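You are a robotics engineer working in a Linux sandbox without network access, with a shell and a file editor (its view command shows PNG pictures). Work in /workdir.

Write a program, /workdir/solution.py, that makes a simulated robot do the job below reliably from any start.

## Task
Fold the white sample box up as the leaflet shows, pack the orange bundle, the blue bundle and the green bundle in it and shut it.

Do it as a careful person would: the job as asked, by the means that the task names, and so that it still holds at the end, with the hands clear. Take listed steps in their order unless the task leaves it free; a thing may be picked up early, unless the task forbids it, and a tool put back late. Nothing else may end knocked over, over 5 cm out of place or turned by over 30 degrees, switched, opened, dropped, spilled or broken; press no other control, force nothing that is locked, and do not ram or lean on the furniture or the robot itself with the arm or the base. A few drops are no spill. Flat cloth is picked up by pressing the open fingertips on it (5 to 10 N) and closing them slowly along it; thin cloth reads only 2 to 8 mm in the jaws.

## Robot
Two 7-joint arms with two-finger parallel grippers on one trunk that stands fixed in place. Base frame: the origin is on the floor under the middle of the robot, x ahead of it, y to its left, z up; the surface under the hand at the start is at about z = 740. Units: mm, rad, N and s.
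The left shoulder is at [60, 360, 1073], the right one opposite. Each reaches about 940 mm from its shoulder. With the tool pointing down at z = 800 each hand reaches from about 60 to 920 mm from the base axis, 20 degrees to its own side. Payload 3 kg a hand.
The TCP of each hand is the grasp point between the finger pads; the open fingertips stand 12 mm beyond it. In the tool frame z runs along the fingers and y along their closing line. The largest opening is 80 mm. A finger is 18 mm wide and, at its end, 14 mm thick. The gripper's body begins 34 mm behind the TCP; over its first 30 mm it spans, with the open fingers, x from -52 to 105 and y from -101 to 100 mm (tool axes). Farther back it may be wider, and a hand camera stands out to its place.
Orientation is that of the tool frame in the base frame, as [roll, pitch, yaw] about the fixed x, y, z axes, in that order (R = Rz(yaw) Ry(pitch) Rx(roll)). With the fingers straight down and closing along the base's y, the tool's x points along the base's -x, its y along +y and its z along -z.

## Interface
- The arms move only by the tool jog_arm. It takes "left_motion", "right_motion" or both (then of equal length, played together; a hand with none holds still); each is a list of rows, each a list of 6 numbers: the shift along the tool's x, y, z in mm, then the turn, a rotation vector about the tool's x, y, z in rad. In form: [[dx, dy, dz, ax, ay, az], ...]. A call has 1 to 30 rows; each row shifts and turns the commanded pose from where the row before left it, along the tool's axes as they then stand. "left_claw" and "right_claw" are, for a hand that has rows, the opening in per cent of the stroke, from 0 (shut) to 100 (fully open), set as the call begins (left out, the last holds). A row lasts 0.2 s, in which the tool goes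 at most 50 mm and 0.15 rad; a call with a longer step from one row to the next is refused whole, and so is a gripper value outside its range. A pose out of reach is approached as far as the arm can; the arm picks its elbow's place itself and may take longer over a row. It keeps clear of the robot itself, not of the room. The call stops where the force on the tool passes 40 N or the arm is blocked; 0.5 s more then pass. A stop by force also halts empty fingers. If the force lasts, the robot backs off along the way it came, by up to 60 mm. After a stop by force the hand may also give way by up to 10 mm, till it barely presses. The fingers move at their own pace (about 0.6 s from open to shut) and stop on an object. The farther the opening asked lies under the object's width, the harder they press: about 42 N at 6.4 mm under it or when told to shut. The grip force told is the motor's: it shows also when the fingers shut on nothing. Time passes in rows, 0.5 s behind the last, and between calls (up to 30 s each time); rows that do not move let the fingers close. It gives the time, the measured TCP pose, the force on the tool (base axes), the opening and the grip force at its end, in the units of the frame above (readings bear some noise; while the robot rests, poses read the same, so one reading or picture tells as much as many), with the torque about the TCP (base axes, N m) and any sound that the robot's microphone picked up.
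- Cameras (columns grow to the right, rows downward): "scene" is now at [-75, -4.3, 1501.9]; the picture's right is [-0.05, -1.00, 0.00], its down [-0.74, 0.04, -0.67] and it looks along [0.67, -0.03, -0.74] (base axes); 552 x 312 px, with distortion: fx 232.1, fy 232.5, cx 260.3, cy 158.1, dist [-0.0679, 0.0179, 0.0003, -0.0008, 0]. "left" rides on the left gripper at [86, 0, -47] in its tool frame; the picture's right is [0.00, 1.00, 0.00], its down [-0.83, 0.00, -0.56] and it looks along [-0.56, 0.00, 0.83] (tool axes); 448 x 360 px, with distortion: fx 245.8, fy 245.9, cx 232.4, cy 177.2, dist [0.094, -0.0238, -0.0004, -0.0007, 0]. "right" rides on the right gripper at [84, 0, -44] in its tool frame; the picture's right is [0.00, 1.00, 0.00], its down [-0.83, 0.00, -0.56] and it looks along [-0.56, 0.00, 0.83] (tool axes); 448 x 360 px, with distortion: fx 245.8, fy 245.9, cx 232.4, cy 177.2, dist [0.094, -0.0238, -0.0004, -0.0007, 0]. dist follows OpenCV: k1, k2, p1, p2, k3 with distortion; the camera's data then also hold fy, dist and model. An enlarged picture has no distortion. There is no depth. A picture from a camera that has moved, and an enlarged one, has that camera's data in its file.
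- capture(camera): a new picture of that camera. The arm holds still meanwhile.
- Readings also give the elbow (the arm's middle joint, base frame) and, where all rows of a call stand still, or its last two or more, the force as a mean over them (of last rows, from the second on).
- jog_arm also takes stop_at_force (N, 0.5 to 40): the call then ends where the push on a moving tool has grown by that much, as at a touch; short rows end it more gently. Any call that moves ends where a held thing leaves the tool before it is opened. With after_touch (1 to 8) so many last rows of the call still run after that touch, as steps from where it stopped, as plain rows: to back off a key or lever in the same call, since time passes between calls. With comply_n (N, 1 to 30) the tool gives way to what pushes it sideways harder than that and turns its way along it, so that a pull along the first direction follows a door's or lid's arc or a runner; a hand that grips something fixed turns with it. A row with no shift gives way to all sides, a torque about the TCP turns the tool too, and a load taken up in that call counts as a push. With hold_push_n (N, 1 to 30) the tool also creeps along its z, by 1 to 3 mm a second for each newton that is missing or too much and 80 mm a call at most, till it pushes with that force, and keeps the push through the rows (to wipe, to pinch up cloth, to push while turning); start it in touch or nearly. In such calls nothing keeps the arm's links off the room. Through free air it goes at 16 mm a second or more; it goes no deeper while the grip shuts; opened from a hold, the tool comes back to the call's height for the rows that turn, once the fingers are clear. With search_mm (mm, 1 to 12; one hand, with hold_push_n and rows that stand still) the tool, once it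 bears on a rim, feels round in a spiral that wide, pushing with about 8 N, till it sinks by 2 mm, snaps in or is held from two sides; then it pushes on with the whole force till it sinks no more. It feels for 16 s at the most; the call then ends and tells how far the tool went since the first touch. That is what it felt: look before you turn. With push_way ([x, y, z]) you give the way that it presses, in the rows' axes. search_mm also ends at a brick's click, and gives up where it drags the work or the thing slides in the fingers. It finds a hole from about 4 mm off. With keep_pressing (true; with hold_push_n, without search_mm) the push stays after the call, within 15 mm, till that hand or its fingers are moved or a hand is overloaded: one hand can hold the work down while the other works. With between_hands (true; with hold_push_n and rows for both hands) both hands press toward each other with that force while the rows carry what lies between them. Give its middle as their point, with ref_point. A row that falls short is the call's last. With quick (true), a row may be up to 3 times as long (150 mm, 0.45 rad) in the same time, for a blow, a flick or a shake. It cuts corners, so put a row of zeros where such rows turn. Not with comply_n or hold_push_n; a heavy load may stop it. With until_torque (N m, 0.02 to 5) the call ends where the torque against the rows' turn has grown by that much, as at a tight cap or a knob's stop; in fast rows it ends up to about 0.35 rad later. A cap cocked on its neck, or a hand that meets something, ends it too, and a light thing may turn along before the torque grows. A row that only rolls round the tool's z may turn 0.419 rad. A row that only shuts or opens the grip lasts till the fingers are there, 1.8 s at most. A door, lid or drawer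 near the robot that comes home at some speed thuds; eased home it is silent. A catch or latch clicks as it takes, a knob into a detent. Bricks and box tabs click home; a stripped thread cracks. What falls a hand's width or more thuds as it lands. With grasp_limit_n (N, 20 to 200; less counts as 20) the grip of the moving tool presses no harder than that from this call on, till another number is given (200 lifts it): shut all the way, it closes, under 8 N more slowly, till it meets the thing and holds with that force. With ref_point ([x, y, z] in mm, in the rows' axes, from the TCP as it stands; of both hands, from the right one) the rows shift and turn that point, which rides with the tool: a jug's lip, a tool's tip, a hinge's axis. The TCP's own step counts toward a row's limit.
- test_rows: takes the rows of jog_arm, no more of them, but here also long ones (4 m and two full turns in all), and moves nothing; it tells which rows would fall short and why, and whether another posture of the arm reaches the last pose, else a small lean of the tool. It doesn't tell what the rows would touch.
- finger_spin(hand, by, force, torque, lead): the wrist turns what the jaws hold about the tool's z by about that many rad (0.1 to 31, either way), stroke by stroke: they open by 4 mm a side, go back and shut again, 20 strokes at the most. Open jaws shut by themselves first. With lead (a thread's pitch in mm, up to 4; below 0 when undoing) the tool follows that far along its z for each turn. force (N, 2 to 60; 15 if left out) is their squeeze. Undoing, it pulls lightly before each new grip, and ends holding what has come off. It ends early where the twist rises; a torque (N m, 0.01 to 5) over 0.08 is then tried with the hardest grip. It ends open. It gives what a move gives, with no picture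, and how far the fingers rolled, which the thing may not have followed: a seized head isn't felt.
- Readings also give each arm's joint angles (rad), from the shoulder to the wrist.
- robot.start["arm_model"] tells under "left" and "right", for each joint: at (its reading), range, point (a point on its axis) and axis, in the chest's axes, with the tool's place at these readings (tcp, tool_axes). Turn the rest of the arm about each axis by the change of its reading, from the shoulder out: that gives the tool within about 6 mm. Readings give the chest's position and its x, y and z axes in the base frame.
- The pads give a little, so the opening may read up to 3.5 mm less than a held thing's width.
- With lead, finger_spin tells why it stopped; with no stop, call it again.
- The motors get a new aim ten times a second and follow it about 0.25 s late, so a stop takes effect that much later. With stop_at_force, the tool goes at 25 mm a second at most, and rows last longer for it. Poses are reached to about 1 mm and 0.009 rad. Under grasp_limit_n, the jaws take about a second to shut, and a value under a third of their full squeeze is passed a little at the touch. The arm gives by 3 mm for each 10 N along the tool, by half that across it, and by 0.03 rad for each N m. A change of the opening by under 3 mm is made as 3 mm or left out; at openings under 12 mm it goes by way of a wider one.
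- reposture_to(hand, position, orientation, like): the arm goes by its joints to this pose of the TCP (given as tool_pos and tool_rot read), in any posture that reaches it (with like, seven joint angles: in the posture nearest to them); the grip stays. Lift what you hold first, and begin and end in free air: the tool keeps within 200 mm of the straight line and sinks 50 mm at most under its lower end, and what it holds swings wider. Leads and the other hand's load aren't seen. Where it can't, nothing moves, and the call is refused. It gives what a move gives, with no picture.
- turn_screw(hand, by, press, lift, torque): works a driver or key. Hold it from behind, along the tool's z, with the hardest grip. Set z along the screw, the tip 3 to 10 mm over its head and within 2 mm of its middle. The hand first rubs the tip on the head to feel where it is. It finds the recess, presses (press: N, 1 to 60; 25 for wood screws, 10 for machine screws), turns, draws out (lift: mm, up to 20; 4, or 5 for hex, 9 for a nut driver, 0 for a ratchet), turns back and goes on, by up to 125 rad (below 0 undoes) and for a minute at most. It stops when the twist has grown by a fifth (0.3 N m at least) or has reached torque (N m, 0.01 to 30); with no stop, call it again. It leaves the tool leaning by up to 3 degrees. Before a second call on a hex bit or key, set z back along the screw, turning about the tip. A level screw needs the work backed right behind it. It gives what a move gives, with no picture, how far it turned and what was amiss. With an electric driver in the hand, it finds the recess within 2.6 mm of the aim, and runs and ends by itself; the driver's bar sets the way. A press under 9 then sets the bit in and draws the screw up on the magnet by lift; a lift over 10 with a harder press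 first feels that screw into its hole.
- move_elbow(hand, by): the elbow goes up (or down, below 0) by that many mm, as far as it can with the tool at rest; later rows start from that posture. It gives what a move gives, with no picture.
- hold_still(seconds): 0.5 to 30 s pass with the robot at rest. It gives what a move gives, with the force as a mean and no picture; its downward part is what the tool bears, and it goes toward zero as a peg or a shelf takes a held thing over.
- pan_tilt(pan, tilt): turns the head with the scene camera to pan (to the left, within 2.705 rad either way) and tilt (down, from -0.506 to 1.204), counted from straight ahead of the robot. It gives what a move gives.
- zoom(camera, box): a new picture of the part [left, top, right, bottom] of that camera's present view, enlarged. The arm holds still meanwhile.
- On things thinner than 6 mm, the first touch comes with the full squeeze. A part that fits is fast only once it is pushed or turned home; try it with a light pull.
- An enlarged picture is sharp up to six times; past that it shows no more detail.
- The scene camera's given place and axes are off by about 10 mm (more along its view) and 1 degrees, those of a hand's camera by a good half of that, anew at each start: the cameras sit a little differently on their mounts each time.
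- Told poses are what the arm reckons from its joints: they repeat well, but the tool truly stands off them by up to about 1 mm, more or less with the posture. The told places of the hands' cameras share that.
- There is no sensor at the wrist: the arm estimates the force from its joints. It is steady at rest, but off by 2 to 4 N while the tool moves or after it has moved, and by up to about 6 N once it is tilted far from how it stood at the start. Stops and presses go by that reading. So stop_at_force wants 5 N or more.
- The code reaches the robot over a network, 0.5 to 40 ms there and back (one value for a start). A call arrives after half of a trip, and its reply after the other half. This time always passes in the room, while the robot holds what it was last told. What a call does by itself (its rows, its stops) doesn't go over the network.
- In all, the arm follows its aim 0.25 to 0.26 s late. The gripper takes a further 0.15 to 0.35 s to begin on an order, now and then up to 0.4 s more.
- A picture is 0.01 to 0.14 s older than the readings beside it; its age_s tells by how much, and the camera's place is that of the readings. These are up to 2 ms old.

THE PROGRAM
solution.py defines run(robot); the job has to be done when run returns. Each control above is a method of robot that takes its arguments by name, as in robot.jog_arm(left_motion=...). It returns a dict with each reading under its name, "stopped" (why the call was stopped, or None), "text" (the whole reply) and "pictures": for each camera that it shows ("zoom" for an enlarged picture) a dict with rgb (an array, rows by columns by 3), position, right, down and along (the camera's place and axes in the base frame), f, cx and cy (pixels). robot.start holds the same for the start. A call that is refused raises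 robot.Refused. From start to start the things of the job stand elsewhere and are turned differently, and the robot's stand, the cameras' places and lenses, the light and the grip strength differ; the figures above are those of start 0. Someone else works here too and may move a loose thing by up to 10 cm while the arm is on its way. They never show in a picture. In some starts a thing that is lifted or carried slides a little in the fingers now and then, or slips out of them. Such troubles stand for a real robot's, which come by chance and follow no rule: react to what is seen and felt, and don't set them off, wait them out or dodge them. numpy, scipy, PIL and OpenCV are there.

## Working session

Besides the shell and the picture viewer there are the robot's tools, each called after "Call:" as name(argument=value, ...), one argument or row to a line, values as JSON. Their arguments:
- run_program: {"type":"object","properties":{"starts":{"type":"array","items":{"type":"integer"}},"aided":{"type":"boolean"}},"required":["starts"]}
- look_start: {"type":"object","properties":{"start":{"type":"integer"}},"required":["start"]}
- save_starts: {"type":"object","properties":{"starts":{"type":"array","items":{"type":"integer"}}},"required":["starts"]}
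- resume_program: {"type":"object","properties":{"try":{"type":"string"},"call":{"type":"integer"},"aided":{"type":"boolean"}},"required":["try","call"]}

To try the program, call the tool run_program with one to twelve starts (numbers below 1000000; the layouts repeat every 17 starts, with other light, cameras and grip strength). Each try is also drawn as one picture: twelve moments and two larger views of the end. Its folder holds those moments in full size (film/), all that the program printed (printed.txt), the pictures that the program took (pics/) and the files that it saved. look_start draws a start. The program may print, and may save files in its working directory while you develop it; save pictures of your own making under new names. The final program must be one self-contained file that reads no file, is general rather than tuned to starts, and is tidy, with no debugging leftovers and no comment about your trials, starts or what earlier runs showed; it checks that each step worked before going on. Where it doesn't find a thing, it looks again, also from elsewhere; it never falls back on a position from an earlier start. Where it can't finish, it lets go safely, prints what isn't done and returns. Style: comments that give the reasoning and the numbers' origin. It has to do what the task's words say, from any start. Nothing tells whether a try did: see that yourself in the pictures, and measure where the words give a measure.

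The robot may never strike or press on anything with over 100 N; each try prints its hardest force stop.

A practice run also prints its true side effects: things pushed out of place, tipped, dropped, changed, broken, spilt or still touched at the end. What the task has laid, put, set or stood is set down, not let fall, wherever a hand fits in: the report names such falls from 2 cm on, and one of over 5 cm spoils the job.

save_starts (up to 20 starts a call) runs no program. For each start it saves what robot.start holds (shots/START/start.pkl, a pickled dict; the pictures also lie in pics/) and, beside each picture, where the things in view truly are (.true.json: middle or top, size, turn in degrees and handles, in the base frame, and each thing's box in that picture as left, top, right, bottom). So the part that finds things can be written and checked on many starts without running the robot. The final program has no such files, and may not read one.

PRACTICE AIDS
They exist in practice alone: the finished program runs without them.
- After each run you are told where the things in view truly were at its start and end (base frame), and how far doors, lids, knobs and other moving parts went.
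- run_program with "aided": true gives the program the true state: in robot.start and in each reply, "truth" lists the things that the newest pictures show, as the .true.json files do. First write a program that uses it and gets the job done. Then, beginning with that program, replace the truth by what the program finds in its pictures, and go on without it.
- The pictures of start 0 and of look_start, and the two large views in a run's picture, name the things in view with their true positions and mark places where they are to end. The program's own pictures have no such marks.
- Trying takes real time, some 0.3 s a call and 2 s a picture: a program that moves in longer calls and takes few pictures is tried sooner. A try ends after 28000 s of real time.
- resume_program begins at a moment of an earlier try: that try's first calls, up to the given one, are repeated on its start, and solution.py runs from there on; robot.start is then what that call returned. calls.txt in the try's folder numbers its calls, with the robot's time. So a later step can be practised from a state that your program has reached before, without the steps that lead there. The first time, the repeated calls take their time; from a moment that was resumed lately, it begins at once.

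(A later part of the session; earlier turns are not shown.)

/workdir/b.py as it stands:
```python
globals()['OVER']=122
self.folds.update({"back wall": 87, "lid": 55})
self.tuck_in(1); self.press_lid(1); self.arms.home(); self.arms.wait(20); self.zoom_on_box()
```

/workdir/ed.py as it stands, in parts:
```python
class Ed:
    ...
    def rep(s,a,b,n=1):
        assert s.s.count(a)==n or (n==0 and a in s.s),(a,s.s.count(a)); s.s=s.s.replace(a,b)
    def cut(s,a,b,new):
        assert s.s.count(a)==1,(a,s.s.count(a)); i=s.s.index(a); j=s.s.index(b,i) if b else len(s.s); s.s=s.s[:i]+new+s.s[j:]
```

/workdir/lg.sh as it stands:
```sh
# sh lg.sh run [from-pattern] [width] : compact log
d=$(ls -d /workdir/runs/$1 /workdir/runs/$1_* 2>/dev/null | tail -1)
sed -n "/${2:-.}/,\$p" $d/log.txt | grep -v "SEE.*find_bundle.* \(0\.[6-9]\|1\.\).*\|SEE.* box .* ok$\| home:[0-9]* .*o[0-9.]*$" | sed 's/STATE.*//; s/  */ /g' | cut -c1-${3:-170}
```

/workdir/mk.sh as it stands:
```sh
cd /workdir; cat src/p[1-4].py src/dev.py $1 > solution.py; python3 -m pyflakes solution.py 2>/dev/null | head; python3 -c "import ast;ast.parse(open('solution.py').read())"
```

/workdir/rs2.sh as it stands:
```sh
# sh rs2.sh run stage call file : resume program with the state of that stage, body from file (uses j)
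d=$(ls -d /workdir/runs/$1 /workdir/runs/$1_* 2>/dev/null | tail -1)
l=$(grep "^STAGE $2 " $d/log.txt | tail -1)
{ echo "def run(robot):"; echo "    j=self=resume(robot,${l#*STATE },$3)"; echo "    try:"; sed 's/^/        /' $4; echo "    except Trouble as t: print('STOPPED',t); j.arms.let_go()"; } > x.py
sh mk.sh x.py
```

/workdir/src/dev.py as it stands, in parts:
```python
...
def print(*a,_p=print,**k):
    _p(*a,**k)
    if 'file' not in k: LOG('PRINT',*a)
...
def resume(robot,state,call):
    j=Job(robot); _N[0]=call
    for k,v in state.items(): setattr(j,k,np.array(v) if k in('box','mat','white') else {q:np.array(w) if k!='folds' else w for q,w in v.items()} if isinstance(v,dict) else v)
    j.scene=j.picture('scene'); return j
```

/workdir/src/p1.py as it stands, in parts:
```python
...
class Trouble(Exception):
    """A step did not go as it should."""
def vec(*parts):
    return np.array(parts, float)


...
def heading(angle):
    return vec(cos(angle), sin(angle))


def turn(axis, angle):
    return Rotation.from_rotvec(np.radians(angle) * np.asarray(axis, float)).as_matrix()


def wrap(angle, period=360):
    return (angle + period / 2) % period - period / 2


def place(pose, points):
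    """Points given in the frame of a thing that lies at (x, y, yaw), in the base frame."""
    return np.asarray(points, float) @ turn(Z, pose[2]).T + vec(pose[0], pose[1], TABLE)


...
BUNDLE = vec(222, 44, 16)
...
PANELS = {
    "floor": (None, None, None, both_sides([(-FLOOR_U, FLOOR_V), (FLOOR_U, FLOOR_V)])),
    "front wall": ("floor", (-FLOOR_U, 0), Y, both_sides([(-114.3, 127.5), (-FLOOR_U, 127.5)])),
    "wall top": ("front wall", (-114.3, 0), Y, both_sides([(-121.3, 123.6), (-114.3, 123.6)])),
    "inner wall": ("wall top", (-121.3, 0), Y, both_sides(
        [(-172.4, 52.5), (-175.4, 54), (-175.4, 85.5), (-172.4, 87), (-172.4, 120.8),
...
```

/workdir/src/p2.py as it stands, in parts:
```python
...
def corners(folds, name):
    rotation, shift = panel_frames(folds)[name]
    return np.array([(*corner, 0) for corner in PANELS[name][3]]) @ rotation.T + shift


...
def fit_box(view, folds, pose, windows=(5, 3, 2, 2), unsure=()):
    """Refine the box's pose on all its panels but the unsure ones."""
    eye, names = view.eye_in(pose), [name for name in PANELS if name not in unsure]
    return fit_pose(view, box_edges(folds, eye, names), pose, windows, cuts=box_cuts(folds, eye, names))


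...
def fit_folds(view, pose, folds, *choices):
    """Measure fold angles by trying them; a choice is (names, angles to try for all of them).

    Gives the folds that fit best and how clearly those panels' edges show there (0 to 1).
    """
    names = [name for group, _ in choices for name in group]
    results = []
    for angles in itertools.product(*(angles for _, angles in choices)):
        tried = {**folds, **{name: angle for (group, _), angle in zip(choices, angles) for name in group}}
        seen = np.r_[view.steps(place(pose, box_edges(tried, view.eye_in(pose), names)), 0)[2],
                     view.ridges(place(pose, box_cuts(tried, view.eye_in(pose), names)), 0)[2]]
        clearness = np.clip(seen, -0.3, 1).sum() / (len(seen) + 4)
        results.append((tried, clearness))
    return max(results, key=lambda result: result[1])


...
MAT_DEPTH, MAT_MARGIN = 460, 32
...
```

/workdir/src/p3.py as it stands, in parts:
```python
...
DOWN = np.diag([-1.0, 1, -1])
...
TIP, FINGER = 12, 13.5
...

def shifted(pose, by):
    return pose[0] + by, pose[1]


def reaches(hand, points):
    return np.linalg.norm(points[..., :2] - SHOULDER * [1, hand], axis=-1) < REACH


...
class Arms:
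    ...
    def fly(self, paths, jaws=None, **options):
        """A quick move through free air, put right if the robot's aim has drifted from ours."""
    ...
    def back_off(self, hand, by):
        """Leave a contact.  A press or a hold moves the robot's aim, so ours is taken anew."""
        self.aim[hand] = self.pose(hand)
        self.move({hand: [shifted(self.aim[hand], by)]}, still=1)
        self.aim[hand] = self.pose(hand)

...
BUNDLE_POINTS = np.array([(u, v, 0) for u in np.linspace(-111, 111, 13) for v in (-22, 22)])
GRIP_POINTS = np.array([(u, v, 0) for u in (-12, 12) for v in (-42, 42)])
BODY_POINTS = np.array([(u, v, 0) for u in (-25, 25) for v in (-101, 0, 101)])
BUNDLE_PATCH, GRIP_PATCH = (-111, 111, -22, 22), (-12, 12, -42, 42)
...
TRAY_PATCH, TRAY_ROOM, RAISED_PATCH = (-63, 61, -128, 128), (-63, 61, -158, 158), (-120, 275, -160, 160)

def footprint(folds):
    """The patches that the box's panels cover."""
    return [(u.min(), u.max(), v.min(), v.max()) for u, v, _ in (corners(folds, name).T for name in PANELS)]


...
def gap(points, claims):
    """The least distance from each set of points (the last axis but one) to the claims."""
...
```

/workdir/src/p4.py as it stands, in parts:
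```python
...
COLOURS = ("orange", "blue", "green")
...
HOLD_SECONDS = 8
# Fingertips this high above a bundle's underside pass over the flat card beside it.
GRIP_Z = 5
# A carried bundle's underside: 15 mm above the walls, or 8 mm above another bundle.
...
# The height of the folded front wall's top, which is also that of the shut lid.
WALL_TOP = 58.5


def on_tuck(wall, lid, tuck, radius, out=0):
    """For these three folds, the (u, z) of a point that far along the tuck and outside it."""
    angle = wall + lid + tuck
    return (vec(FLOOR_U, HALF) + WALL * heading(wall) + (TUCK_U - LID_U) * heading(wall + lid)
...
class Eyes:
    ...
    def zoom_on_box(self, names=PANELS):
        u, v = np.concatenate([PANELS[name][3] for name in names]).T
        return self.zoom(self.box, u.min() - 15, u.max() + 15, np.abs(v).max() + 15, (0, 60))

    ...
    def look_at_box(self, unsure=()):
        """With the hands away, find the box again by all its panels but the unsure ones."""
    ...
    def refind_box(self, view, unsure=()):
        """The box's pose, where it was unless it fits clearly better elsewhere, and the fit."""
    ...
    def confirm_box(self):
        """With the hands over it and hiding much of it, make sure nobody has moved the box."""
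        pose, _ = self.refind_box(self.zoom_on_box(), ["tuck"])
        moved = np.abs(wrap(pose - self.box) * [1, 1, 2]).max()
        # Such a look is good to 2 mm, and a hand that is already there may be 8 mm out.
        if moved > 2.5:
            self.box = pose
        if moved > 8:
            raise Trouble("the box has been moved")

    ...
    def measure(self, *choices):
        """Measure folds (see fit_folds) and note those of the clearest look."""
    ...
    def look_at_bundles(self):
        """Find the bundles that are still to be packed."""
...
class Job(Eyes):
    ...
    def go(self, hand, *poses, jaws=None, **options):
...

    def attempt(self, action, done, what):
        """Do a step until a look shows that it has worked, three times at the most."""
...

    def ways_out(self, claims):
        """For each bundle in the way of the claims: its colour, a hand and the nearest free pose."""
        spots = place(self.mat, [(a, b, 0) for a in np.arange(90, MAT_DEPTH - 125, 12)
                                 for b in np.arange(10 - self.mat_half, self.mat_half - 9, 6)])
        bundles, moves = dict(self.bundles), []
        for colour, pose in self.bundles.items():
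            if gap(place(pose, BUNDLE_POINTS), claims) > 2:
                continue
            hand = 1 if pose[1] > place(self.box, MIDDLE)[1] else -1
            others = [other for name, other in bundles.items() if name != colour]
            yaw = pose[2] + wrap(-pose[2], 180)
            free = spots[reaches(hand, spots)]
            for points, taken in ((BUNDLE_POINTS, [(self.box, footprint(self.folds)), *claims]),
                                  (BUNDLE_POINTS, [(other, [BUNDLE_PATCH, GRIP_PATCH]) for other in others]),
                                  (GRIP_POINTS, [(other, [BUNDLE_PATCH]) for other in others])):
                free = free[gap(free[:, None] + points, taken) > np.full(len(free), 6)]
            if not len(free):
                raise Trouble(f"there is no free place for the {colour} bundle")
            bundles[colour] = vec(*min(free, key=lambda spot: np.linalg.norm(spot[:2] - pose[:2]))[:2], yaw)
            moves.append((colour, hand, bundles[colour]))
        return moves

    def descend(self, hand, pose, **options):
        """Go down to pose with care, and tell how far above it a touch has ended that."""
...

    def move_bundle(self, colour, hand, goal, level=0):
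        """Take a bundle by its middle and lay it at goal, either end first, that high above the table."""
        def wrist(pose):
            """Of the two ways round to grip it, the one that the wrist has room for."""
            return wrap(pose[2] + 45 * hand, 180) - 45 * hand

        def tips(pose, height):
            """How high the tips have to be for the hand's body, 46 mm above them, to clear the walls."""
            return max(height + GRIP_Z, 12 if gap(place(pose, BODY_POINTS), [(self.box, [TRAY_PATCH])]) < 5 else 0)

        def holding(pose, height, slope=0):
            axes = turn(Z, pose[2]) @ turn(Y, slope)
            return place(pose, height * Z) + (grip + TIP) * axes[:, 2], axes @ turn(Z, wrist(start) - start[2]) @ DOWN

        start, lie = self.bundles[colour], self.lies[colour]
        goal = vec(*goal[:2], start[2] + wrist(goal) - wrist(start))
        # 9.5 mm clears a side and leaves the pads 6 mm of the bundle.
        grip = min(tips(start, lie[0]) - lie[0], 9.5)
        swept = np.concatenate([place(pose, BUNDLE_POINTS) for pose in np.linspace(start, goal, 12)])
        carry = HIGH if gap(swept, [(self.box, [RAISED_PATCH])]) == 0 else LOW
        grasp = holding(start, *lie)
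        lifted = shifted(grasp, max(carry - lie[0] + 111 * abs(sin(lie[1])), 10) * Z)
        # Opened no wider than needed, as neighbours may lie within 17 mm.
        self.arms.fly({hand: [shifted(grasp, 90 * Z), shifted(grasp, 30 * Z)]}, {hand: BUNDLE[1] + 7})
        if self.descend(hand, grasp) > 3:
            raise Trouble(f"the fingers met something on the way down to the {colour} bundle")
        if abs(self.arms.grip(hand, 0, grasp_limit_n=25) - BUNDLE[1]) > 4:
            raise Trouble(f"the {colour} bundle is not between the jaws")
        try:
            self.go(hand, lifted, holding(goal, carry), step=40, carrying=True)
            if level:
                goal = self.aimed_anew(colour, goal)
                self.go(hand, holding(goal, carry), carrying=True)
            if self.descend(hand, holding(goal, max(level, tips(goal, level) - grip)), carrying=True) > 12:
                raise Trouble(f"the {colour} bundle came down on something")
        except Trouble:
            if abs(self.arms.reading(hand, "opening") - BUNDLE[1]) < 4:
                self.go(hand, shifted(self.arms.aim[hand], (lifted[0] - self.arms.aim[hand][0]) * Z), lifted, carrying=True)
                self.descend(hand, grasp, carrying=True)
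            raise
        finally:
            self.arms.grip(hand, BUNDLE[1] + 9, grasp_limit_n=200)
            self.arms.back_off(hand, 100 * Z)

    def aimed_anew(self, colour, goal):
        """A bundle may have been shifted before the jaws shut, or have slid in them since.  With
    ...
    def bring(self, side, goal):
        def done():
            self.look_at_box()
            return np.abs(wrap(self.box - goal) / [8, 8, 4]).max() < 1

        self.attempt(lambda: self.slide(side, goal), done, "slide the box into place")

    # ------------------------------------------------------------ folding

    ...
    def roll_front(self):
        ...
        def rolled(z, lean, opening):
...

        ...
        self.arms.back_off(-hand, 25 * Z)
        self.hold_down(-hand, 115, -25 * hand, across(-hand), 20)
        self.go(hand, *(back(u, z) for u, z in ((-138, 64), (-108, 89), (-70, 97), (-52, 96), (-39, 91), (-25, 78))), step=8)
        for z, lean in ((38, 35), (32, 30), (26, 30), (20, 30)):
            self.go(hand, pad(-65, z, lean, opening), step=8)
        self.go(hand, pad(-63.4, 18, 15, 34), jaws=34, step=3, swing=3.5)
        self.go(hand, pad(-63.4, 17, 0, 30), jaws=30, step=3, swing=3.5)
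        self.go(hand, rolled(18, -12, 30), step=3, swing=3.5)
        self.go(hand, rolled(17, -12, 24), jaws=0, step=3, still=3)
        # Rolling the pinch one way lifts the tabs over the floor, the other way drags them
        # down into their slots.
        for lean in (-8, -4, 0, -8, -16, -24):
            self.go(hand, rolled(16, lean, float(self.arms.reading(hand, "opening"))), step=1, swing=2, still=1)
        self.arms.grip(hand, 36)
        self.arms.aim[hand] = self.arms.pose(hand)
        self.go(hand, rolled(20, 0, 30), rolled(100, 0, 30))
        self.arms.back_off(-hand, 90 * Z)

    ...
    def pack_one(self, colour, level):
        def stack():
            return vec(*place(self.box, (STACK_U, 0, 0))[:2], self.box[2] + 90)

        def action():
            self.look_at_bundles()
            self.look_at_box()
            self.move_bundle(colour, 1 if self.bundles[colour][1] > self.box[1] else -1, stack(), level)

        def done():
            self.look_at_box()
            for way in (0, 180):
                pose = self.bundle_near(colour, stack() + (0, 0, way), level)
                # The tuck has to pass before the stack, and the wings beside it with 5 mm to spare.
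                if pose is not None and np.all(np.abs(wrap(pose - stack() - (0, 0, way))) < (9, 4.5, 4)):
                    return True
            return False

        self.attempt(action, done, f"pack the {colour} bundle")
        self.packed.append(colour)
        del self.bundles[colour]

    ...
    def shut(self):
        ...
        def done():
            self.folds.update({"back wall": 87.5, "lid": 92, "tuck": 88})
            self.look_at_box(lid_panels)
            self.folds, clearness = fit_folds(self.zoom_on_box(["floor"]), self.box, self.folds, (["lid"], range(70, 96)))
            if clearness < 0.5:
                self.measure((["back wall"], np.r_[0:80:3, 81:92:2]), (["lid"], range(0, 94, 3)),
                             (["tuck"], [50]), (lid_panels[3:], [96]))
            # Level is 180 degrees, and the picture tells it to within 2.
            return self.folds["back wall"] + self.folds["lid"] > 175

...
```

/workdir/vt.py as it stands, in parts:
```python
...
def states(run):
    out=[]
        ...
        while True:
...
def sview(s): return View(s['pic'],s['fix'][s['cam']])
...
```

```bash
cd /workdir && sh lg.sh 054_start9 "STAGE pack" 150 | sed -n '1,48p'
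```

```text
STAGE pack call 291 
#298 t481 move_bundle:1025 l F[ 1 1 -1] d[0.4 0.1 0.9] o50.7
#299 t483 descend:999 l F[ 1 1 -1] d[0.1 0.1 0.2] o50.7
#300 t485 move_bundle:1028 l F[ 1 1 -2] d[0.1 0.1 0.5] o43.3 or=(609,223,748,6,0)
#301 t488 move_bundle:1031 l F[ 2 2 -3] d[-0.5 0.3 0.9] o43.3 or=(530,-11,820,-90,0)
 SEE bundle_near:858 find_bundle orange [530.4 -10.2 -89.9] 0.56
#304 t489 move_bundle:1034 l F[ 2 2 -3] d[-0.4 0.3 0.8] o43.3
#305 t493 descend:999 l F[ 1 2 -2] d[0.1 0.3 0.9] o43.7 or=(531,-10,751,-90,0)
#306 t494 move_bundle:1043 l F[ 1 2 -2] d[0.1 0.4 0.8] o53.4 or=(532,-10,751,-90,0)
#307 t496 move_bundle:1044 l F[ 0 0 -1] d[-0.2 -0.5 0.3] o53.4
 SEE bundle_near:858 find_bundle orange [532.2 -22. 89.6] 0.54
#318 t506 move_bundle:1025 r F[-1 2 1] d[-0.3 1.3 0.7] o51.1
#319 t508 descend:999 r F[1 1 0] d[-0.6 0.8 0.3] o51.1
#320 t510 move_bundle:1028 r F[1 0 1] d[-0.6 0.8 0.1] o43.7 bl=(687,-254,748,8,0)
#321 t511 move_bundle:1031 r F[0 1 0] d[ 108.7 -170.8 0.7] o2.0 bl=(661,-215,748,18,0) STOP stopped in row 6 (right hand): the held thing left the too
#322 t514 move_bundle:1043 r F[0 0 0] d[0.1 0.4 0. ] o52.6
#323 t515 move_bundle:1044 r F[0 0 0] d[-0.3 0.4 -0.4] o52.6
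PRINT While trying to pack the blue bundle: stopped in row 6 (right hand): the held thing left the tool; the commanded pose is now the measured one
#324 t517 let_go:635 r F[-1 0 0] d[ 0. -0.1 0. ] o68.6
#325 t518 let_go:636 r F[-1 2 0] d[ 0.2 -0.1 0.6] o68.6
#326 t520 let_go:637 r F[ 0 1 -2] d[-0.1 0.9 -0.5] o68.6
 SEE bundle_near:858 find_bundle blue [550.6 -6.3 97.3] 0.00
 SEE bundle_near:858 find_bundle blue [514.3 8.5 264.9] 0.00
#336 t526 move_bundle:1025 r F[-1 0 0] d[ 0.5 -0.1 0.1] o50.7
#337 t528 descend:999 r F[-1 0 1] d[ 0.2 -0.5 0. ] o50.7
#338 t530 move_bundle:1028 r F[-1 0 2] d[ 0.2 -0.6 0. ] o43.7
#339 t533 move_bundle:1031 r F[-1 -1 -1] d[ 0.1 -1.1 -0.1] o43.7 bl=(531,-11,820,90,0)
#341 t533 zoom:746 zoom bl=(530,-11,820,89,0)
 SEE bundle_near:858 find_bundle blue [530.6 -10.2 89.3] 0.56
#342 t534 move_bundle:1034 r F[0 0 0] d[-0. -1.1 -0.5] o43.7 bl=(531,-11,820,89,0)
#343 t536 descend:999 r F[ 0 0 -2] d[-0.4 -0.3 0. ] o43.7 bl=(530,-10,767,89,0)
#344 t538 move_bundle:1043 r F[ 0 0 -2] d[-0.5 -0.3 0. ] o53.4
#345 t540 move_bundle:1044 r F[-1 1 0] d[ 0.5 -0.3 -0.3] o53.4
#353 t547 move_bundle:1025 l F[0 0 0] d[-0.5 -0.8 0. ] o50.3
#354 t549 descend:999 l F[0 0 1] d[-0.5 0. -0.3] o50.3
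#355 t550 move_bundle:1028 l F[-2 1 3] d[-0.7 -0.1 -0.6] o43.7
#356 t554 move_bundle:1031 l F[-1 2 -3] d[-0.9 -0.1 -0.7] o43.7 gr=(530,-12,820,-90,0)
 SEE bundle_near:858 find_bundle green [529.8 -11. 270.1] 0.55
#359 t555 move_bundle:1034 l F[-1 1 -2] d[-0.9 -0.1 -0.9] o43.7 gr=(530,-11,820,-90,0)
#360 t557 descend:999 l F[ 0 0 -1] d[-1.4 0. -0.5] o43.7 gr=(529,-11,783,-90,0)
#361 t559 move_bundle:1043 l F[ 0 1 -1] d[-1.2 0. -0.5] o53.4
#362 t560 move_bundle:1044 l F[-2 0 -3] d[-0.3 -0.6 -0.2] o53.4
 SEE bundle_near:858 find_bundle green [529.5 -22.3 90.1] 0.51
STAGE shut call 366 
#368 t566 raise_lid:1386 l F[ 1 1 -2] d[0.7 1.2 0.1] o31.6 LIM7:0.14 r F[1 1 0] d[-0.4 1.6 0.7] o79.6
#369 t569 hold_down:925 l F[0 2 5] d[0.4 0.3 1.6] o31.6 LIM7:0.08
#370 t570 hold_down:927 l F[-1 5 20] d[0.4 0.3 1.3] o31.6 LIM7:0.06
#372 t571 raise_lid:1390 r F[-1 1 2] d[0.8 1.6 1.1] o79.6
```

```bash
cd /workdir && python3 - <<'E'
from ed import Ed
with Ed('src/p4.py') as e:
    e.rep('''        self.go(hand, rolled(17, -12, 24), jaws=0, step=3, still=3)
''','''        self.go(hand, rolled(17, -12, 24), step=3)
        # A light pinch feels where the wall is; a hard one 2 mm beside it would wrench the arm.
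        opening = self.arms.grip(hand, 0, grasp_limit_n=22)
        ahead = vec(*heading(self.box[2]), 0)
        self.box = self.box + ahead * ((self.arms.pose(hand)[0] - rolled(17, -12, opening)[0]) @ ahead)
        self.go(hand, rolled(17, -12, opening), jaws=0, still=3, grasp_limit_n=200)
''')
    e.rep('''        spots = place(self.mat, [(a, b, 0) for a in np.arange(90, MAT_DEPTH - 125, 12)
                                 for b in np.arange(10 - self.mat_half, self.mat_half - 9, 6)])
        bundles, moves''','''        bundles, moves''')
    e.rep('''            free = spots[reaches(hand, spots)]
            for points, taken in ((BUNDLE_POINTS, [(self.box, footprint(self.folds)), *claims]),''','''            free = self.spots(hand)
            for points, taken in ((BUNDLE_POINTS, [(self.box, [*footprint(self.folds), TRAY_ROOM]), *claims]),''')
    e.rep('''    def ways_out(self, claims):''','''    def spots(self, hand):
        """The places on the mat at which this hand can lay a bundle that points ahead."""
        spots = place(self.mat, [(a, b, 0) for a in np.arange(90, MAT_DEPTH - 125, 12)
                                 for b in np.arange(10 - self.mat_half, self.mat_half - 9, 6)])
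        return spots[reaches(hand, spots)]

    def ways_out(self, claims):''')
    e.rep('''    def move_bundle(self, colour, hand, goal, level=0):
        """Take a bundle by its middle and lay it at goal, either end first, that high above the table."""
        def wrist(pose):
            """Of the two ways round to grip it, the one that the wrist has room for."""
            return wrap(pose[2] + 45 * hand, 180) - 45 * hand

''','''    def take(self, colour, hand, *path):
        """Bring the open jaws down along the path and shut them on a bundle at its end."""
        # Opened no wider than needed, as other things may lie close.
        self.arms.fly({hand: [shifted(path[0], 90 * Z), shifted(path[0], 30 * Z)]}, {hand: BUNDLE[1] + 7})
        if self.descend(hand, path[0]) > 3:
            raise Trouble(f"the fingers met something on the way down to the {colour} bundle")
        if path[1:]:
            self.go(hand, *path[1:], step=5)
        if abs(self.arms.grip(hand, 0, grasp_limit_n=25) - BUNDLE[1]) > 4:
            raise Trouble(f"the {colour} bundle is not between the jaws")

    def release(self, hand):
        self.arms.grip(hand, BUNDLE[1] + 9, grasp_limit_n=200)
        self.arms.back_off(hand, 100 * Z)

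    def draw_out(self, colour, hand):
        """If a bundle lies too close to something for a finger to pass, take it by its freer
        end and slide it to the nearest place where there is room."""
        pose = self.bundles[colour]
        others = [(other, [BUNDLE_PATCH]) for name, other in self.bundles.items() if name != colour]
        middle, ahead = place(pose, np.zeros(3)), vec(*heading(pose[2]), 0)

        def room(spots):
            # A wall meets the finger at its root, which is 9 mm thicker.
            points = spots[..., None, :] + place(pose, GRIP_POINTS) - middle
            return np.minimum(gap(points, others), gap(points, [(self.box, footprint(self.folds, 10))]) - 9)

        if self.lies[colour] != (0, 0) or room(middle) > 0:
            return
        end = max((ahead, -ahead), key=lambda end: (reaches(hand, middle + 125 * end), room(middle + 125 * end)))
        shifts = self.spots(hand) - middle
        swept = place(pose, BUNDLE_POINTS) + np.linspace(0, shifts, 5)[1:, :, None]
        shifts = shifts[(gap(swept, [(self.box, footprint(self.folds)), *others]).min(0) > 2)
                        & (room(middle + shifts) > 4) & reaches(hand, middle + shifts + 102 * end)]
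        if not len(shifts):
            raise Trouble(f"the {colour} bundle is hemmed in")
        # The fingers come down beyond the end, and push aside what is in their way from there.
        beyond, grasp = ((middle + out * end + (HIGH_GRIP + TIP) * Z, turn(Z, wrist(hand, pose)) @ DOWN) for out in (125, 102))
        self.take(colour, hand, beyond, grasp)
        self.go(hand, shifted(grasp, min(shifts, key=np.linalg.norm)), step=8, carrying=True)
        self.release(hand)
        self.look_at_bundles()

    def move_bundle(self, colour, hand, goal, level=0):
        """Take a bundle by its middle and lay it at goal, either end first, that high above the table."""
''')
    e.rep('''axes @ turn(Z, wrist(start) - start[2]) @ DOWN

        start, lie''','''axes @ turn(Z, wrist(hand, start) - start[2]) @ DOWN

        self.draw_out(colour, hand)
        start, lie''')
    e.rep('''start[2] + wrist(goal) - wrist(start))
        # 9.5 mm clears a side and leaves the pads 6 mm of the bundle.
        grip = min(tips(start, lie[0]) - lie[0], 9.5)''','''start[2] + wrist(hand, goal) - wrist(hand, start))
        grip = min(tips(start, lie[0]) - lie[0], HIGH_GRIP)''')
    e.cut('''        # Opened no wider than needed, as neighbours may lie within 17 mm.''','''        try:
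            self.go(hand, lifted''','''        self.take(colour, hand, grasp)
''')
    e.rep('''            self.arms.grip(hand, BUNDLE[1] + 9, grasp_limit_n=200)
            self.arms.back_off(hand, 100 * Z)

    def aimed''','''            self.release(hand)

    def aimed''')
    e.rep('''# Fingertips this high above a bundle's underside pass over the flat card beside it.
GRIP_Z = 5''','''# Fingertips this high above a bundle's underside pass over the flat card beside it.  At the
# greater height the hand's body passes over a side, and the pads still have 6 mm of the bundle.
GRIP_Z, HIGH_GRIP = 5, 9.5''')
    e.rep('''        pose, _ = self.refind_box(self.zoom_on_box(), ["tuck"])
        moved = np.abs(wrap(pose - self.box) * [1, 1, 2]).max()
''','''        pose, share = self.refind_box(self.zoom_on_box(), ["tuck"])
        moved = np.abs(wrap(pose - self.box) * [1, 1, 2]).max() if share > 0.3 else 0
''')
    e.rep('''                self.measure((["back wall"], np.r_[0:80:3, 81:92:2]), (["lid"], range(0, 94, 3)),
                             (["tuck"], [50]), (lid_panels[3:], [96]))''','''                self.measure((["back wall", "lid"], LID_STATES), (["tuck"], (48, 56)), (lid_panels[3:], [96]))''')
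    e.rep('''WALL_TOP = 58.5
''','''WALL_TOP = 58.5
# Where back wall and lid come to rest when they are let go on the way up: first the wall's
# crease yields, then the lid's, and at last the tuck or the wings hold both.
LID_STATES = [*((wall, wall / 8) for wall in range(0, 45, 3)), *itertools.product((45, 48), range(6, 58, 2)),
              *itertools.product((84, 88), range(60, 94, 2))]
''')
    e.rep('''            self.look_at_box()
            self.move_bundle(colour, 1 if self.bundles[colour][1] > self.box[1] else -1, stack(), level)

        def done():
            self.look_at_box()
''','''            self.look_at_box()
            self.move_bundle(colour, 1 if self.bundles[colour][1] > self.box[1] else -1, stack(), level)

        def done():
            self.look_at_box()
''')
with Ed('src/p3.py') as e:
    e.rep('''def footprint(folds):
    """The patches that the box's panels cover."""
    return [(u.min(), u.max(), v.min(), v.max()) for u, v, _ in (corners(folds, name).T for name in PANELS)]''',
'''def footprint(folds, height=0):
    """The patches that those of the box's panels cover which reach above that height."""
    return [(u.min(), u.max(), v.min(), v.max())
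            for u, v, z in (corners(folds, name).T for name in PANELS) if z.max() > height]''')
    e.rep('''GRIP_POINTS = np.array([(u, v, 0) for u in (-12, 12) for v in (-42, 42)])''','''GRIP_POINTS = np.array([(u, v, 0) for u in (-12, 12) for v in (-42, -30, 30, 42)])''')
    e.rep('''def shifted(pose, by):''','''def wrist(hand, pose):
    """Of the two ways round to grip a long thing at pose, the yaw that the wrist has room for."""
    return wrap(pose[2] + 45 * hand, 180) - 45 * hand


def shifted(pose, by):''')
with Ed('src/p2.py') as e:
    e.rep('''a choice is (names, angles to try for all of them).''','''a choice is (names, angles), and each of its
    angles is either one for all the names or one for each.''')
    e.rep('''        tried = {**folds, **{name: angle for (group, _), angle in zip(choices, angles) for name in group}}''',
'''        tried = dict(folds)
        for (group, _), angle in zip(choices, angles):
            tried.update(zip(group, np.broadcast_to(angle, len(group)).tolist()))''')
E
cat ed.py; sed -n '/def move_bundle/,/def aimed/p' src/p4.py
cat > t10.py <<'E'
exec(open('vt.py').read())
LID_STATES = [*((wall, wall / 8) for wall in range(0, 45, 3)), *itertools.product((45, 48), range(6, 58, 2)),*itertools.product((84, 88), range(60, 94, 2))]
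S={s['call']:s for s in states('054_start10')}
for c in (385,400,415):
    s=S[c]; v=sview(s); t=time.time(); F,cl=fit_folds(v,s['box'],s['folds'],(["back wall","lid"],LID_STATES),(['tuck'],(48,56)),([('wing',1),('wing',-1)],[96])); print(F['back wall'],F['lid'],F['tuck'],cl,time.time()-t)
s=S[389]; print(fit_box(sview(s),F,s['box'],unsure=['tuck']),s['box'])
E
python3 t10.py
```

```text
class Ed:
    def __init__(s,p): s.p='/workdir/'+p; s.s=open(s.p).read()
    def __enter__(s): return s
    def __exit__(s,t,*a):
        if t is None: open(s.p,'w').write(s.s)
    def rep(s,a,b,n=1):
        assert s.s.count(a)==n or (n==0 and a in s.s),(a,s.s.count(a)); s.s=s.s.replace(a,b)
    def cut(s,a,b,new):
        assert s.s.count(a)==1,(a,s.s.count(a)); i=s.s.index(a); j=s.s.index(b,i) if b else len(s.s); s.s=s.s[:i]+new+s.s[j:]
    def move_bundle(self, colour, hand, goal, level=0):
        """Take a bundle by its middle and lay it at goal, either end first, that high above the table."""
        def tips(pose, height):
            """How high the tips have to be for the hand's body, 46 mm above them, to clear the walls."""
            return max(height + GRIP_Z, 12 if gap(place(pose, BODY_POINTS), [(self.box, [TRAY_PATCH])]) < 5 else 0)

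        def holding(pose, height, slope=0):
            axes = turn(Z, pose[2]) @ turn(Y, slope)
            return place(pose, height * Z) + (grip + TIP) * axes[:, 2], axes @ turn(Z, wrist(hand, start) - start[2]) @ DOWN

        self.draw_out(colour, hand)
        start, lie = self.bundles[colour], self.lies[colour]
        goal = vec(*goal[:2], start[2] + wrist(hand, goal) - wrist(hand, start))
        grip = min(tips(start, lie[0]) - lie[0], HIGH_GRIP)
        swept = np.concatenate([place(pose, BUNDLE_POINTS) for pose in np.linspace(start, goal, 12)])
        carry = HIGH if gap(swept, [(self.box, [RAISED_PATCH])]) == 0 else LOW
        grasp = holding(start, *lie)
        lifted = shifted(grasp, max(carry - lie[0] + 111 * abs(sin(lie[1])), 10) * Z)
        self.take(colour, hand, grasp)
        try:
            self.go(hand, lifted, holding(goal, carry), step=40, carrying=True)
            if level:
                goal = self.aimed_anew(colour, goal)
                self.go(hand, holding(goal, carry), carrying=True)
            if self.descend(hand, holding(goal, max(level, tips(goal, level) - grip)), carrying=True) > 12:
                raise Trouble(f"the {colour} bundle came down on something")
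        except Trouble:
            if abs(self.arms.reading(hand, "opening") - BUNDLE[1]) < 4:
                self.go(hand, shifted(self.arms.aim[hand], (lifted[0] - self.arms.aim[hand][0]) * Z), lifted, carrying=True)
                self.descend(hand, grasp, carrying=True)
            raise
        finally:
            self.release(hand)

    def aimed_anew(self, colour, goal):
45 42 56 0.593893 0.5324153900146484
45 42 56 0.6867672 0.5243079662322998
48 38 56 0.5904795 0.526115894317627
(array([522.35,  25.57,  -1.72]), np.float64(0.1991869918699187)) [522.24  24.9   -2.25]
```

```bash
cd /workdir && python3 - <<'E'
from ed import Ed
with Ed('src/p4.py') as e:
    e.rep('''            self.look_at_bundles()
            self.look_at_box()
            self.move_bundle(colour, 1 if self.bundles[colour][1] > self.box[1] else -1, stack(), level)

        def done():
            self.look_at_box()
''','''            set_down.append(False)
            self.look_at_bundles()
            self.look_at_box()
            self.move_bundle(colour, 1 if self.bundles[colour][1] > self.box[1] else -1, stack(), level)
            set_down[-1] = True

        def done():
            # Even if it has fallen into place, a bundle is taken up once more and set down.
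            if set_down == [False]:
                return False
            self.look_at_box()
''')
    e.rep('''        self.attempt(action, done, f"pack the {colour} bundle")''','''        set_down = []
        self.attempt(action, done, f"pack the {colour} bundle")''')
with Ed('src/dev.py') as e:
    e.rep("{q:np.array(w) if k!='folds' else w for q,w in v.items()}","{q:tuple(w) if k=='lies' else np.array(w) if k!='folds' else w for q,w in v.items()}")
E
cat > drop.py <<'E'
og=Job.go; cur=[None]
def go(s,hand,*poses,**o):
    if o.get('step')==40 and o.get('carrying') and FR.get(cur[0]):
        f=FR.pop(cur[0]); a,b=poses
        mid=(a[0]+f*(b[0]-a[0]),a[1]@Rotation.from_rotvec(f*Rotation.from_matrix(a[1].T@b[1]).as_rotvec()).as_matrix())
        og(s,hand,a,mid,**o); s.arms.grip(hand,70,grasp_limit_n=200); raise Trouble('induced %s'%f)
    return og(s,hand,*poses,**o)
Job.go=go
for i,c in enumerate(COLOURS):
    cur[0]=c; self.pack_one(c,3+16*i)
E
{ echo "FR=dict(orange=.3,blue=.5,green=.7)"; cat drop.py; } > b.py; sh rs2.sh 054_start9 pack 291 b.py; sed -n '289,293p' runs/054_start9/calls.txt; python3 off.py 7 9 10 | cut -c1-150
```

```text
289 474.3 s jog_arm
290 474.3 s zoom
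291 474.4 s zoom
292 475.9 s jog_arm
293 475.9 s zoom
   aside orange 1 [649. 108.  -4.] -> [528. 123.   0.]
7 fold_ears      arms  50 nub/nub | short 0 0 | low 46 lbody | q4min 1.06 | lim 0.37 l2 | xmax 812  [526. -65.   0.]
7 shut           arms  21 bulge/nub | short 0 0 | low 24 rnub | q4min 1.08 | lim 0.00 r3 | xmax 873  [538. -40.   0.]
9 fold_ears      arms  50 nub/nub | short 0 0 | low 46 lbody | q4min 1.28 | lim 0.43 l2 | xmax 812  [526. -15.   0.]
10 fold_ears      arms  50 nub/nub | short 0 0 | low 46 lbody | q4min 1.27 | lim 0.44 l4 | xmax 812  [526.  30.   0.]
```

Call:
resume_program(
  try="054_start9",
  call=291,
  aided=true,
)

```text
start 9: the program ran to its end; ended at 661 s after 138 calls; force stops 0; side effects: none; picture: runs/057_start9/film.png
truly, at the start (base frame, mm): white sample box middle [592.0, -16.0, 741.0], turned -81.0 degrees; orange bundle middle [609.0, 222.0, 748.0], turned 6.0 degrees; white sample box inside top [594.0, -15.0, 743.0], turned -81.0 degrees; blue bundle middle [688.0, -257.0, 748.0], turned 8.0 degrees; green bundle middle [676.0, 309.0, 748.0], turned -3.0 degrees; wire staple middle [600.0, -355.0, 757.0], turned -90.0 degrees; wire staple middle [645.0, -355.0, 757.0], turned -90.0 degrees; white sample box right side middle [615.0, -167.0, 741.0], turned to 0.0 degrees (shut 90.0, open 0.0); white sample box right front ear middle [529.0, -180.0, 741.0], turned to -0.0 degrees (shut 90.0, open 0.0); wire staple middle [690.0, -355.0, 757.0], turned -90.0 degrees; white sample box right back ear middle [702.0, -154.0, 741.0], turned to 0.0 degrees (shut 90.0, open 0.0); white sample box left side middle [569.0, 136.0, 741.0], turned to 0.0 degrees (shut 90.0, open 0.0); white sample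 box left front ear middle [482.0, 122.0, 741.0], turned to -0.0 degrees (shut 90.0, open 0.0); white sample box left back ear middle [655.0, 149.0, 741.0], turned to 0.0 degrees (shut 90.0, open 0.0); white sample box right lid wing middle [786.0, -129.0, 741.0], turned to 0.0 degrees (shut 90.0, open 0.0); white sample box front wall middle [505.0, -29.0, 741.0], turned to -0.0 degrees (shut 90.0, open 0.0)
truly, at the end (base frame, mm): white sample box middle [531.0, -27.0, 741.0], turned -88.0 degrees; orange bundle middle [535.0, -27.0, 751.0], turned -89.0 degrees; white sample box inside top [533.0, -27.0, 743.0], turned -88.0 degrees; blue bundle middle [533.0, -28.0, 767.0], turned 92.0 degrees; green bundle middle [577.0, 39.0, 784.0], turned -59.0 degrees; wire staple middle [600.0, -355.0, 757.0], turned -90.0 degrees; scrap tray middle [540.0, 510.0, 752.0], turned -90.0 degrees; wire staple middle [645.0, -355.0, 757.0], turned -90.0 degrees; notched rail middle [570.0, -555.0, 753.0], turned -90.0 degrees; wire staple middle [690.0, -355.0, 757.0], turned -90.0 degrees; clamp bar middle [720.0, 465.0, 744.0], turned 0.0 degrees; white sample box right side middle [534.0, -153.0, 768.0], turned to 90.6 degrees (shut 90.0, open 0.0); black thumb nut middle [790.0, 408.0, 747.0], turned -90.0 degrees; white sample box right back ear middle [593.0, -122.0, 768.0], turned to 86.3 degrees (shut 90.0, open 0.0); long squeegee middle [713.0, 640.0, 768.0], turned -90.0 degrees; white sample box left side middle [528.0, 99.0, 768.0], turned to 91.4 degrees (shut 90.0, open 0.0)
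truly, parts that move: white sample box right side turns from 90 (shut) to 0 (open) degrees: 0 at the start, 0 to 153.8 on the way, 90.6 at the end; white sample box right front ear turns from 90 (shut) to 0 (open) degrees: -0 at the start, -55.4 to 146.5 on the way, 89.6 at the end; white sample box right back ear turns from 90 (shut) to 0 (open) degrees: 0 at the start, -55.4 to 148.2 on the way, 86.3 at the end; white sample box left side turns from 90 (shut) to 0 (open) degrees: 0 at the start, 0 to 154.8 on the way, 91.4 at the end; white sample box left front ear turns from 90 (shut) to 0 (open) degrees: -0 at the start, -58.8 to 146.7 on the way, 89.6 at the end; white sample box left back ear turns from 90 (shut) to 0 (open) degrees: 0 at the start, -58.7 to 149.2 on the way, 69.1 at the end; white sample box right lid wing turns from 90 (shut) to 0 (open) degrees: 0 at the start, 0 to 164.8 on the way, 98.1 at the end; white sample box front wall turns from 90 (shut) to 0 (open) degrees: -0 at the start, -0.1 to 90.8 on the way, 89.5 at the end
While trying to pack the orange bundle: induced 0.3
While trying to pack the orange bundle: the fingers met something on the way down to the orange bundle
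While trying to pack the blue bundle: stopped in row 6 (right hand): the held thing left the tool; the commanded pose is now the measured one
While trying to pack the green bundle: induced 0.7
While trying to pack the green bundle: the fingers met something on the way down to the green bundle
While trying to pack the green bundle: the fingers met something on the way down to the green bundle
STOPPED could not pack the green bundle
```

```bash
cd /workdir && grep -v "home:\|let_go\|box .* ok$" runs/057_start9/log.txt | sed 's/  */ /g; s/; the commanded.*//' | cut -c1-150 | grep -v "find_bundle.* 0\.[0-3].$" | grep -v "look_at_bundles.*find_bundle\|bundle_near" | head -100
```

```text
#292 t474 picture:751 capture box=(528,-10,0,0) or=(609,222,748,6,0) bl=(688,-257,748,8,0) gr=(676,309,748,-3,0) RS=90.6 LS=90.6
#299 t481 take:1023 l F[0 1 0] d[ 0.2 -0.6 0.9] o50.7 LB=86.0 LW=95.2 LF=89.6 BW=-0.0 LID=0.0 IW=98.0
#300 t483 descend:1017 l F[0 2 0] d[ 0.6 -0.5 1.2] o50.7
#301 t484 take:1028 l F[ 0 1 -2] d[ 0.5 -0.4 1.2] o43.3
#302 t486 move_bundle:1083 l F[ 0 0 -1] d[ 0.7 -0.4 1.5] o43.3 or=(586,152,820,-23,0) WT=81.1 FW=89.5 TK=46.1
#303 t488 move_bundle:1083 l F[0 2 0] d[ 0.4 -0.4 1.4] o70.2 box=(529,-11,-1,0) or=(549,156,750,-21,2)
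#304 t490 release:1032 l F[0 2 0] d[ 0.4 -0.4 1.4] o53.4
#305 t492 release:1033 l F[ 0 0 -3] d[-0.8 0.1 0. ] o53.4
PRINT While trying to pack the orange bundle: induced 0.3
#312 t502 hand_picture:768 l F[ 0 2 -1] d[-0.3 1.2 -0.6] o80.0
 SEE <genexpr>:881 find_bundle orange [547.7 156.5 339.1] 0.71
 SEE <genexpr>:881 find_bundle orange [540.3 156.1 338.1] 0.42
 SEE <genexpr>:881 find_bundle orange [536.9 156.9 341.1] 0.51
 SEE <genexpr>:881 find_bundle orange [545.2 155.5 338.3] 0.48
 SEE <genexpr>:881 find_bundle orange [527. 156.6 343. ] 0.45
 SEE <genexpr>:881 find_bundle orange [551.9 147.1 163. ] 0.40
 SEE <genexpr>:881 find_bundle orange [517.2 157. 344.7] 0.43
 SEE <genexpr>:881 find_bundle orange [548.7 145. 164.8] 0.41
 SEE <genexpr>:881 find_bundle orange [551.1 140.3 167. ] 0.44
#315 t505 zoom:760 zoom RF=89.6
#318 t511 take:1023 l F[0 1 0] d[-0.2 1.2 1. ] o51.1 RB=86.3
#319 t513 descend:1017 l F[0 1 0] d[-0.7 1.5 6.4] o51.1 box=(531,-20,0,0) or=(549,153,750,-22,1) LS=91.4 STOP stopped in row 1 (left hand): the force 
PRINT While trying to pack the orange bundle: the fingers met something on the way down to the orange bundle
#329 t524 hand_picture:768 l F[ 0 3 -1] d[ 0.4 -0.8 -0.7] o80.0
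 SEE <genexpr>:881 find_bundle orange [546.7 151.7 336.4] 0.74
 SEE <genexpr>:881 find_bundle orange [538.2 152. 335.6] 0.41
 SEE <genexpr>:881 find_bundle orange [536. 152.1 338.6] 0.51
 SEE <genexpr>:881 find_bundle orange [543.7 148.8 334.2] 0.48
 SEE <genexpr>:881 find_bundle orange [525. 152.4 340.8] 0.49
 SEE <genexpr>:881 find_bundle orange [550.2 141.4 160.8] 0.40
 SEE <genexpr>:881 find_bundle orange [516. 152.5 342.8] 0.45
 SEE <genexpr>:881 find_bundle orange [546.8 139. 162.8] 0.41
 SEE <genexpr>:881 find_bundle orange [549.3 133.6 165.4] 0.42
#335 t532 take:1023 l F[ 0 0 -1] d[ 0.8 -1.1 0.8] o51.1
#336 t534 descend:1017 l F[1 0 0] d[ 0.4 -0.1 0.6] o51.1
#337 t536 take:1028 l F[0 0 0] d[ 0.6 -0.1 0.3] o43.3 or=(548,152,750,-24,1)
#338 t539 move_bundle:1083 l F[ 1 1 -3] d[ 0.9 -0.4 0. ] o43.3 or=(535,-27,819,-88,1) RW=98.1
#341 t540 move_bundle:1086 l F[ 0 1 -3] d[ 1. -0.4 0.1] o43.3 or=(535,-27,819,-89,1)
#342 t543 descend:1017 l F[0 2 3] d[ 0.9 -0.1 1.9] o43.7 or=(535,-27,751,-89,1)
#343 t545 release:1032 l F[0 2 1] d[ 1. -0.1 -0.1] o53.4 or=(535,-27,751,-89,0)
#344 t547 release:1033 l F[ 0 2 -2] d[-0.8 0.2 0.3] o53.4
#354 t554 take:1023 r F[ 1 0 -1] d[-0.1 -0. -0.6] o51.1
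#355 t556 descend:1017 r F[0 0 1] d[-0.1 -0. -0.1] o51.1
#356 t558 take:1028 r F[0 0 1] d[-0.1 -0. 0. ] o43.7 bl=(687,-255,748,8,0)
#357 t560 move_bundle:1083 r F[ 0 -1 0] d[ 30.9 -46.1 -0.1] o0.0 bl=(661,-217,748,21,0) STOP stopped in row 6 (right hand): the held thing left the to
#358 t562 release:1032 r F[ 0 -1 0] d[ 0. -0.1 0.1] o53.4
#359 t563 release:1033 r F[ 1 1 -1] d[ 0. -0.1 -0.4] o53.4
PRINT While trying to pack the blue bundle: stopped in row 6 (right hand): the held thing left the tool
#369 t574 take:1023 r F[-1 -1 1] d[ 0. -0.6 -0.3] o51.5
#370 t576 descend:1017 r F[0 1 1] d[ 0.1 -0.5 -0.3] o51.5
#371 t578 take:1028 r F[0 0 1] d[ 0. -0.5 -0.3] o43.7 bl=(661,-217,748,22,0)
#372 t581 move_bundle:1083 r F[-1 1 -1] d[-0.5 -0.3 -0.2] o43.7 bl=(534,-27,820,91,0)
#374 t581 zoom:760 zoom bl=(534,-26,820,91,0)
#375 t582 move_bundle:1086 r F[-1 1 -2] d[-0.7 -0.8 0.1] o43.7 bl=(534,-28,821,91,0)
#376 t584 descend:1017 r F[0 1 1] d[-0.2 -0.5 -0.2] o43.7 bl=(534,-27,767,91,0)
#377 t586 release:1032 r F[0 0 2] d[-0.1 -0.7 -0.3] o53.4 bl=(534,-28,767,91,0)
#378 t588 release:1033 r F[1 1 0] d[-0.2 0. 0. ] o53.4
#386 t595 take:1023 l F[ 0 2 -1] d[-0.5 -0.4 -0.3] o50.3
#387 t596 descend:1017 l F[ 0 1 -2] d[-0.2 -0.8 -0.3] o50.3
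#388 t598 take:1028 l F[-1 2 -1] d[-0.4 -0.3 -0.6] o43.7
#389 t601 move_bundle:1083 l F[ 0 2 -2] d[-1.3 -0.4 -0.4] o43.7 gr=(576,72,820,-63,0)
#390 t602 move_bundle:1083 l F[ 1 1 -2] d[-1.2 -0.3 -0.5] o69.4 bl=(533,-28,767,91,0) gr=(577,38,784,-59,18) LB=73.9
#391 t604 release:1032 l F[ 1 1 -2] d[-1.2 -0.3 -0.5] o52.6
#392 t606 release:1033 l F[ 0 1 -2] d[ 0.4 -0.2 0.6] o52.6
PRINT While trying to pack the green bundle: induced 0.7
#399 t617 hand_picture:768 l F[ 1 1 -1] d[-0.7 -0.8 -0.5] o79.6
 SEE <genexpr>:881 find_bundle green [588.3 44. 294.3] 0.47
 SEE <genexpr>:881 find_bundle green [585. 35.1 294.4] 0.51
 SEE <genexpr>:881 find_bundle green [579.1 36. 290.9] 0.46
 SEE <genexpr>:881 find_bundle green [584.3 38. 297.5] 0.51
 SEE <genexpr>:881 find_bundle green [586.6 33. 291.1] 0.45
 SEE <genexpr>:881 find_bundle green [576.6 40.1 300.7] 0.67
 SEE <genexpr>:881 find_bundle green [581.3 29.6 120.6] 0.50
 SEE <genexpr>:881 find_bundle green [570.5 41.7 303.1] 0.62
 SEE <genexpr>:881 find_bundle green [575.6 29.4 123.5] 0.52
 SEE <genexpr>:881 find_bundle green [562.7 43. 307.4] 0.57
#403 t625 take:1023 l F[-1 0 0] d[-0.8 -1.2 -0.1] o50.7
#404 t626 descend:1017 l F[1 0 0] d[ 0.1 -1.6 14.2] o50.7 LB=72.8 STOP stopped in row 1 (left hand): the force on the tool changed by as much as was a
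PRINT While trying to pack the green bundle: the fingers met something on the way down to the green bundle
#415 t640 hand_picture:768 l F[ 0 2 -1] d[-3. 0.6 -0.2] o79.6
#416 t641 hand_picture:768 l F[-1 1 -2] d[ 0.2 0.6 -0.3] o79.6
 SEE <genexpr>:881 find_bundle green [588.5 44.2 294.5] 0.47
 SEE <genexpr>:881 find_bundle green [585.2 35.3 294.6] 0.50
 SEE <genexpr>:881 find_bundle green [579.4 36.2 291.1] 0.46
 SEE <genexpr>:881 find_bundle green [584.6 38.1 297.6] 0.51
 SEE <genexpr>:881 find_bundle green [586.7 33.4 291.4] 0.45
 SEE <genexpr>:881 find_bundle green [576.8 40.5 300.8] 0.66
 SEE <genexpr>:881 find_bundle green [581.6 29.9 120.7] 0.50
 SEE <genexpr>:881 find_bundle green [570.9 42. 303.2] 0.61
 SEE <genexpr>:881 find_bundle green [576. 29.8 123.5] 0.52
 SEE <genexpr>:881 find_bundle green [562.9 43.7 307.4] 0.53
 SEE <genexpr>:881 find_bundle green [571.1 25.5 127.4] 0.41
#421 t651 take:1023 l F[-1 2 -1] d[-0.6 0.2 -0.4] o50.3
#422 t653 descend:1017 l F[1 1 1] d[-0.5 -0.2 15. ] o50.3 STOP stopped in row 1 (left hand): the force on the tool changed by as much as was asked
PRINT While trying to pack the green bundle: the fingers met something on the way down to the green bundle
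PRINT STOPPED could not pack the green bundle
```

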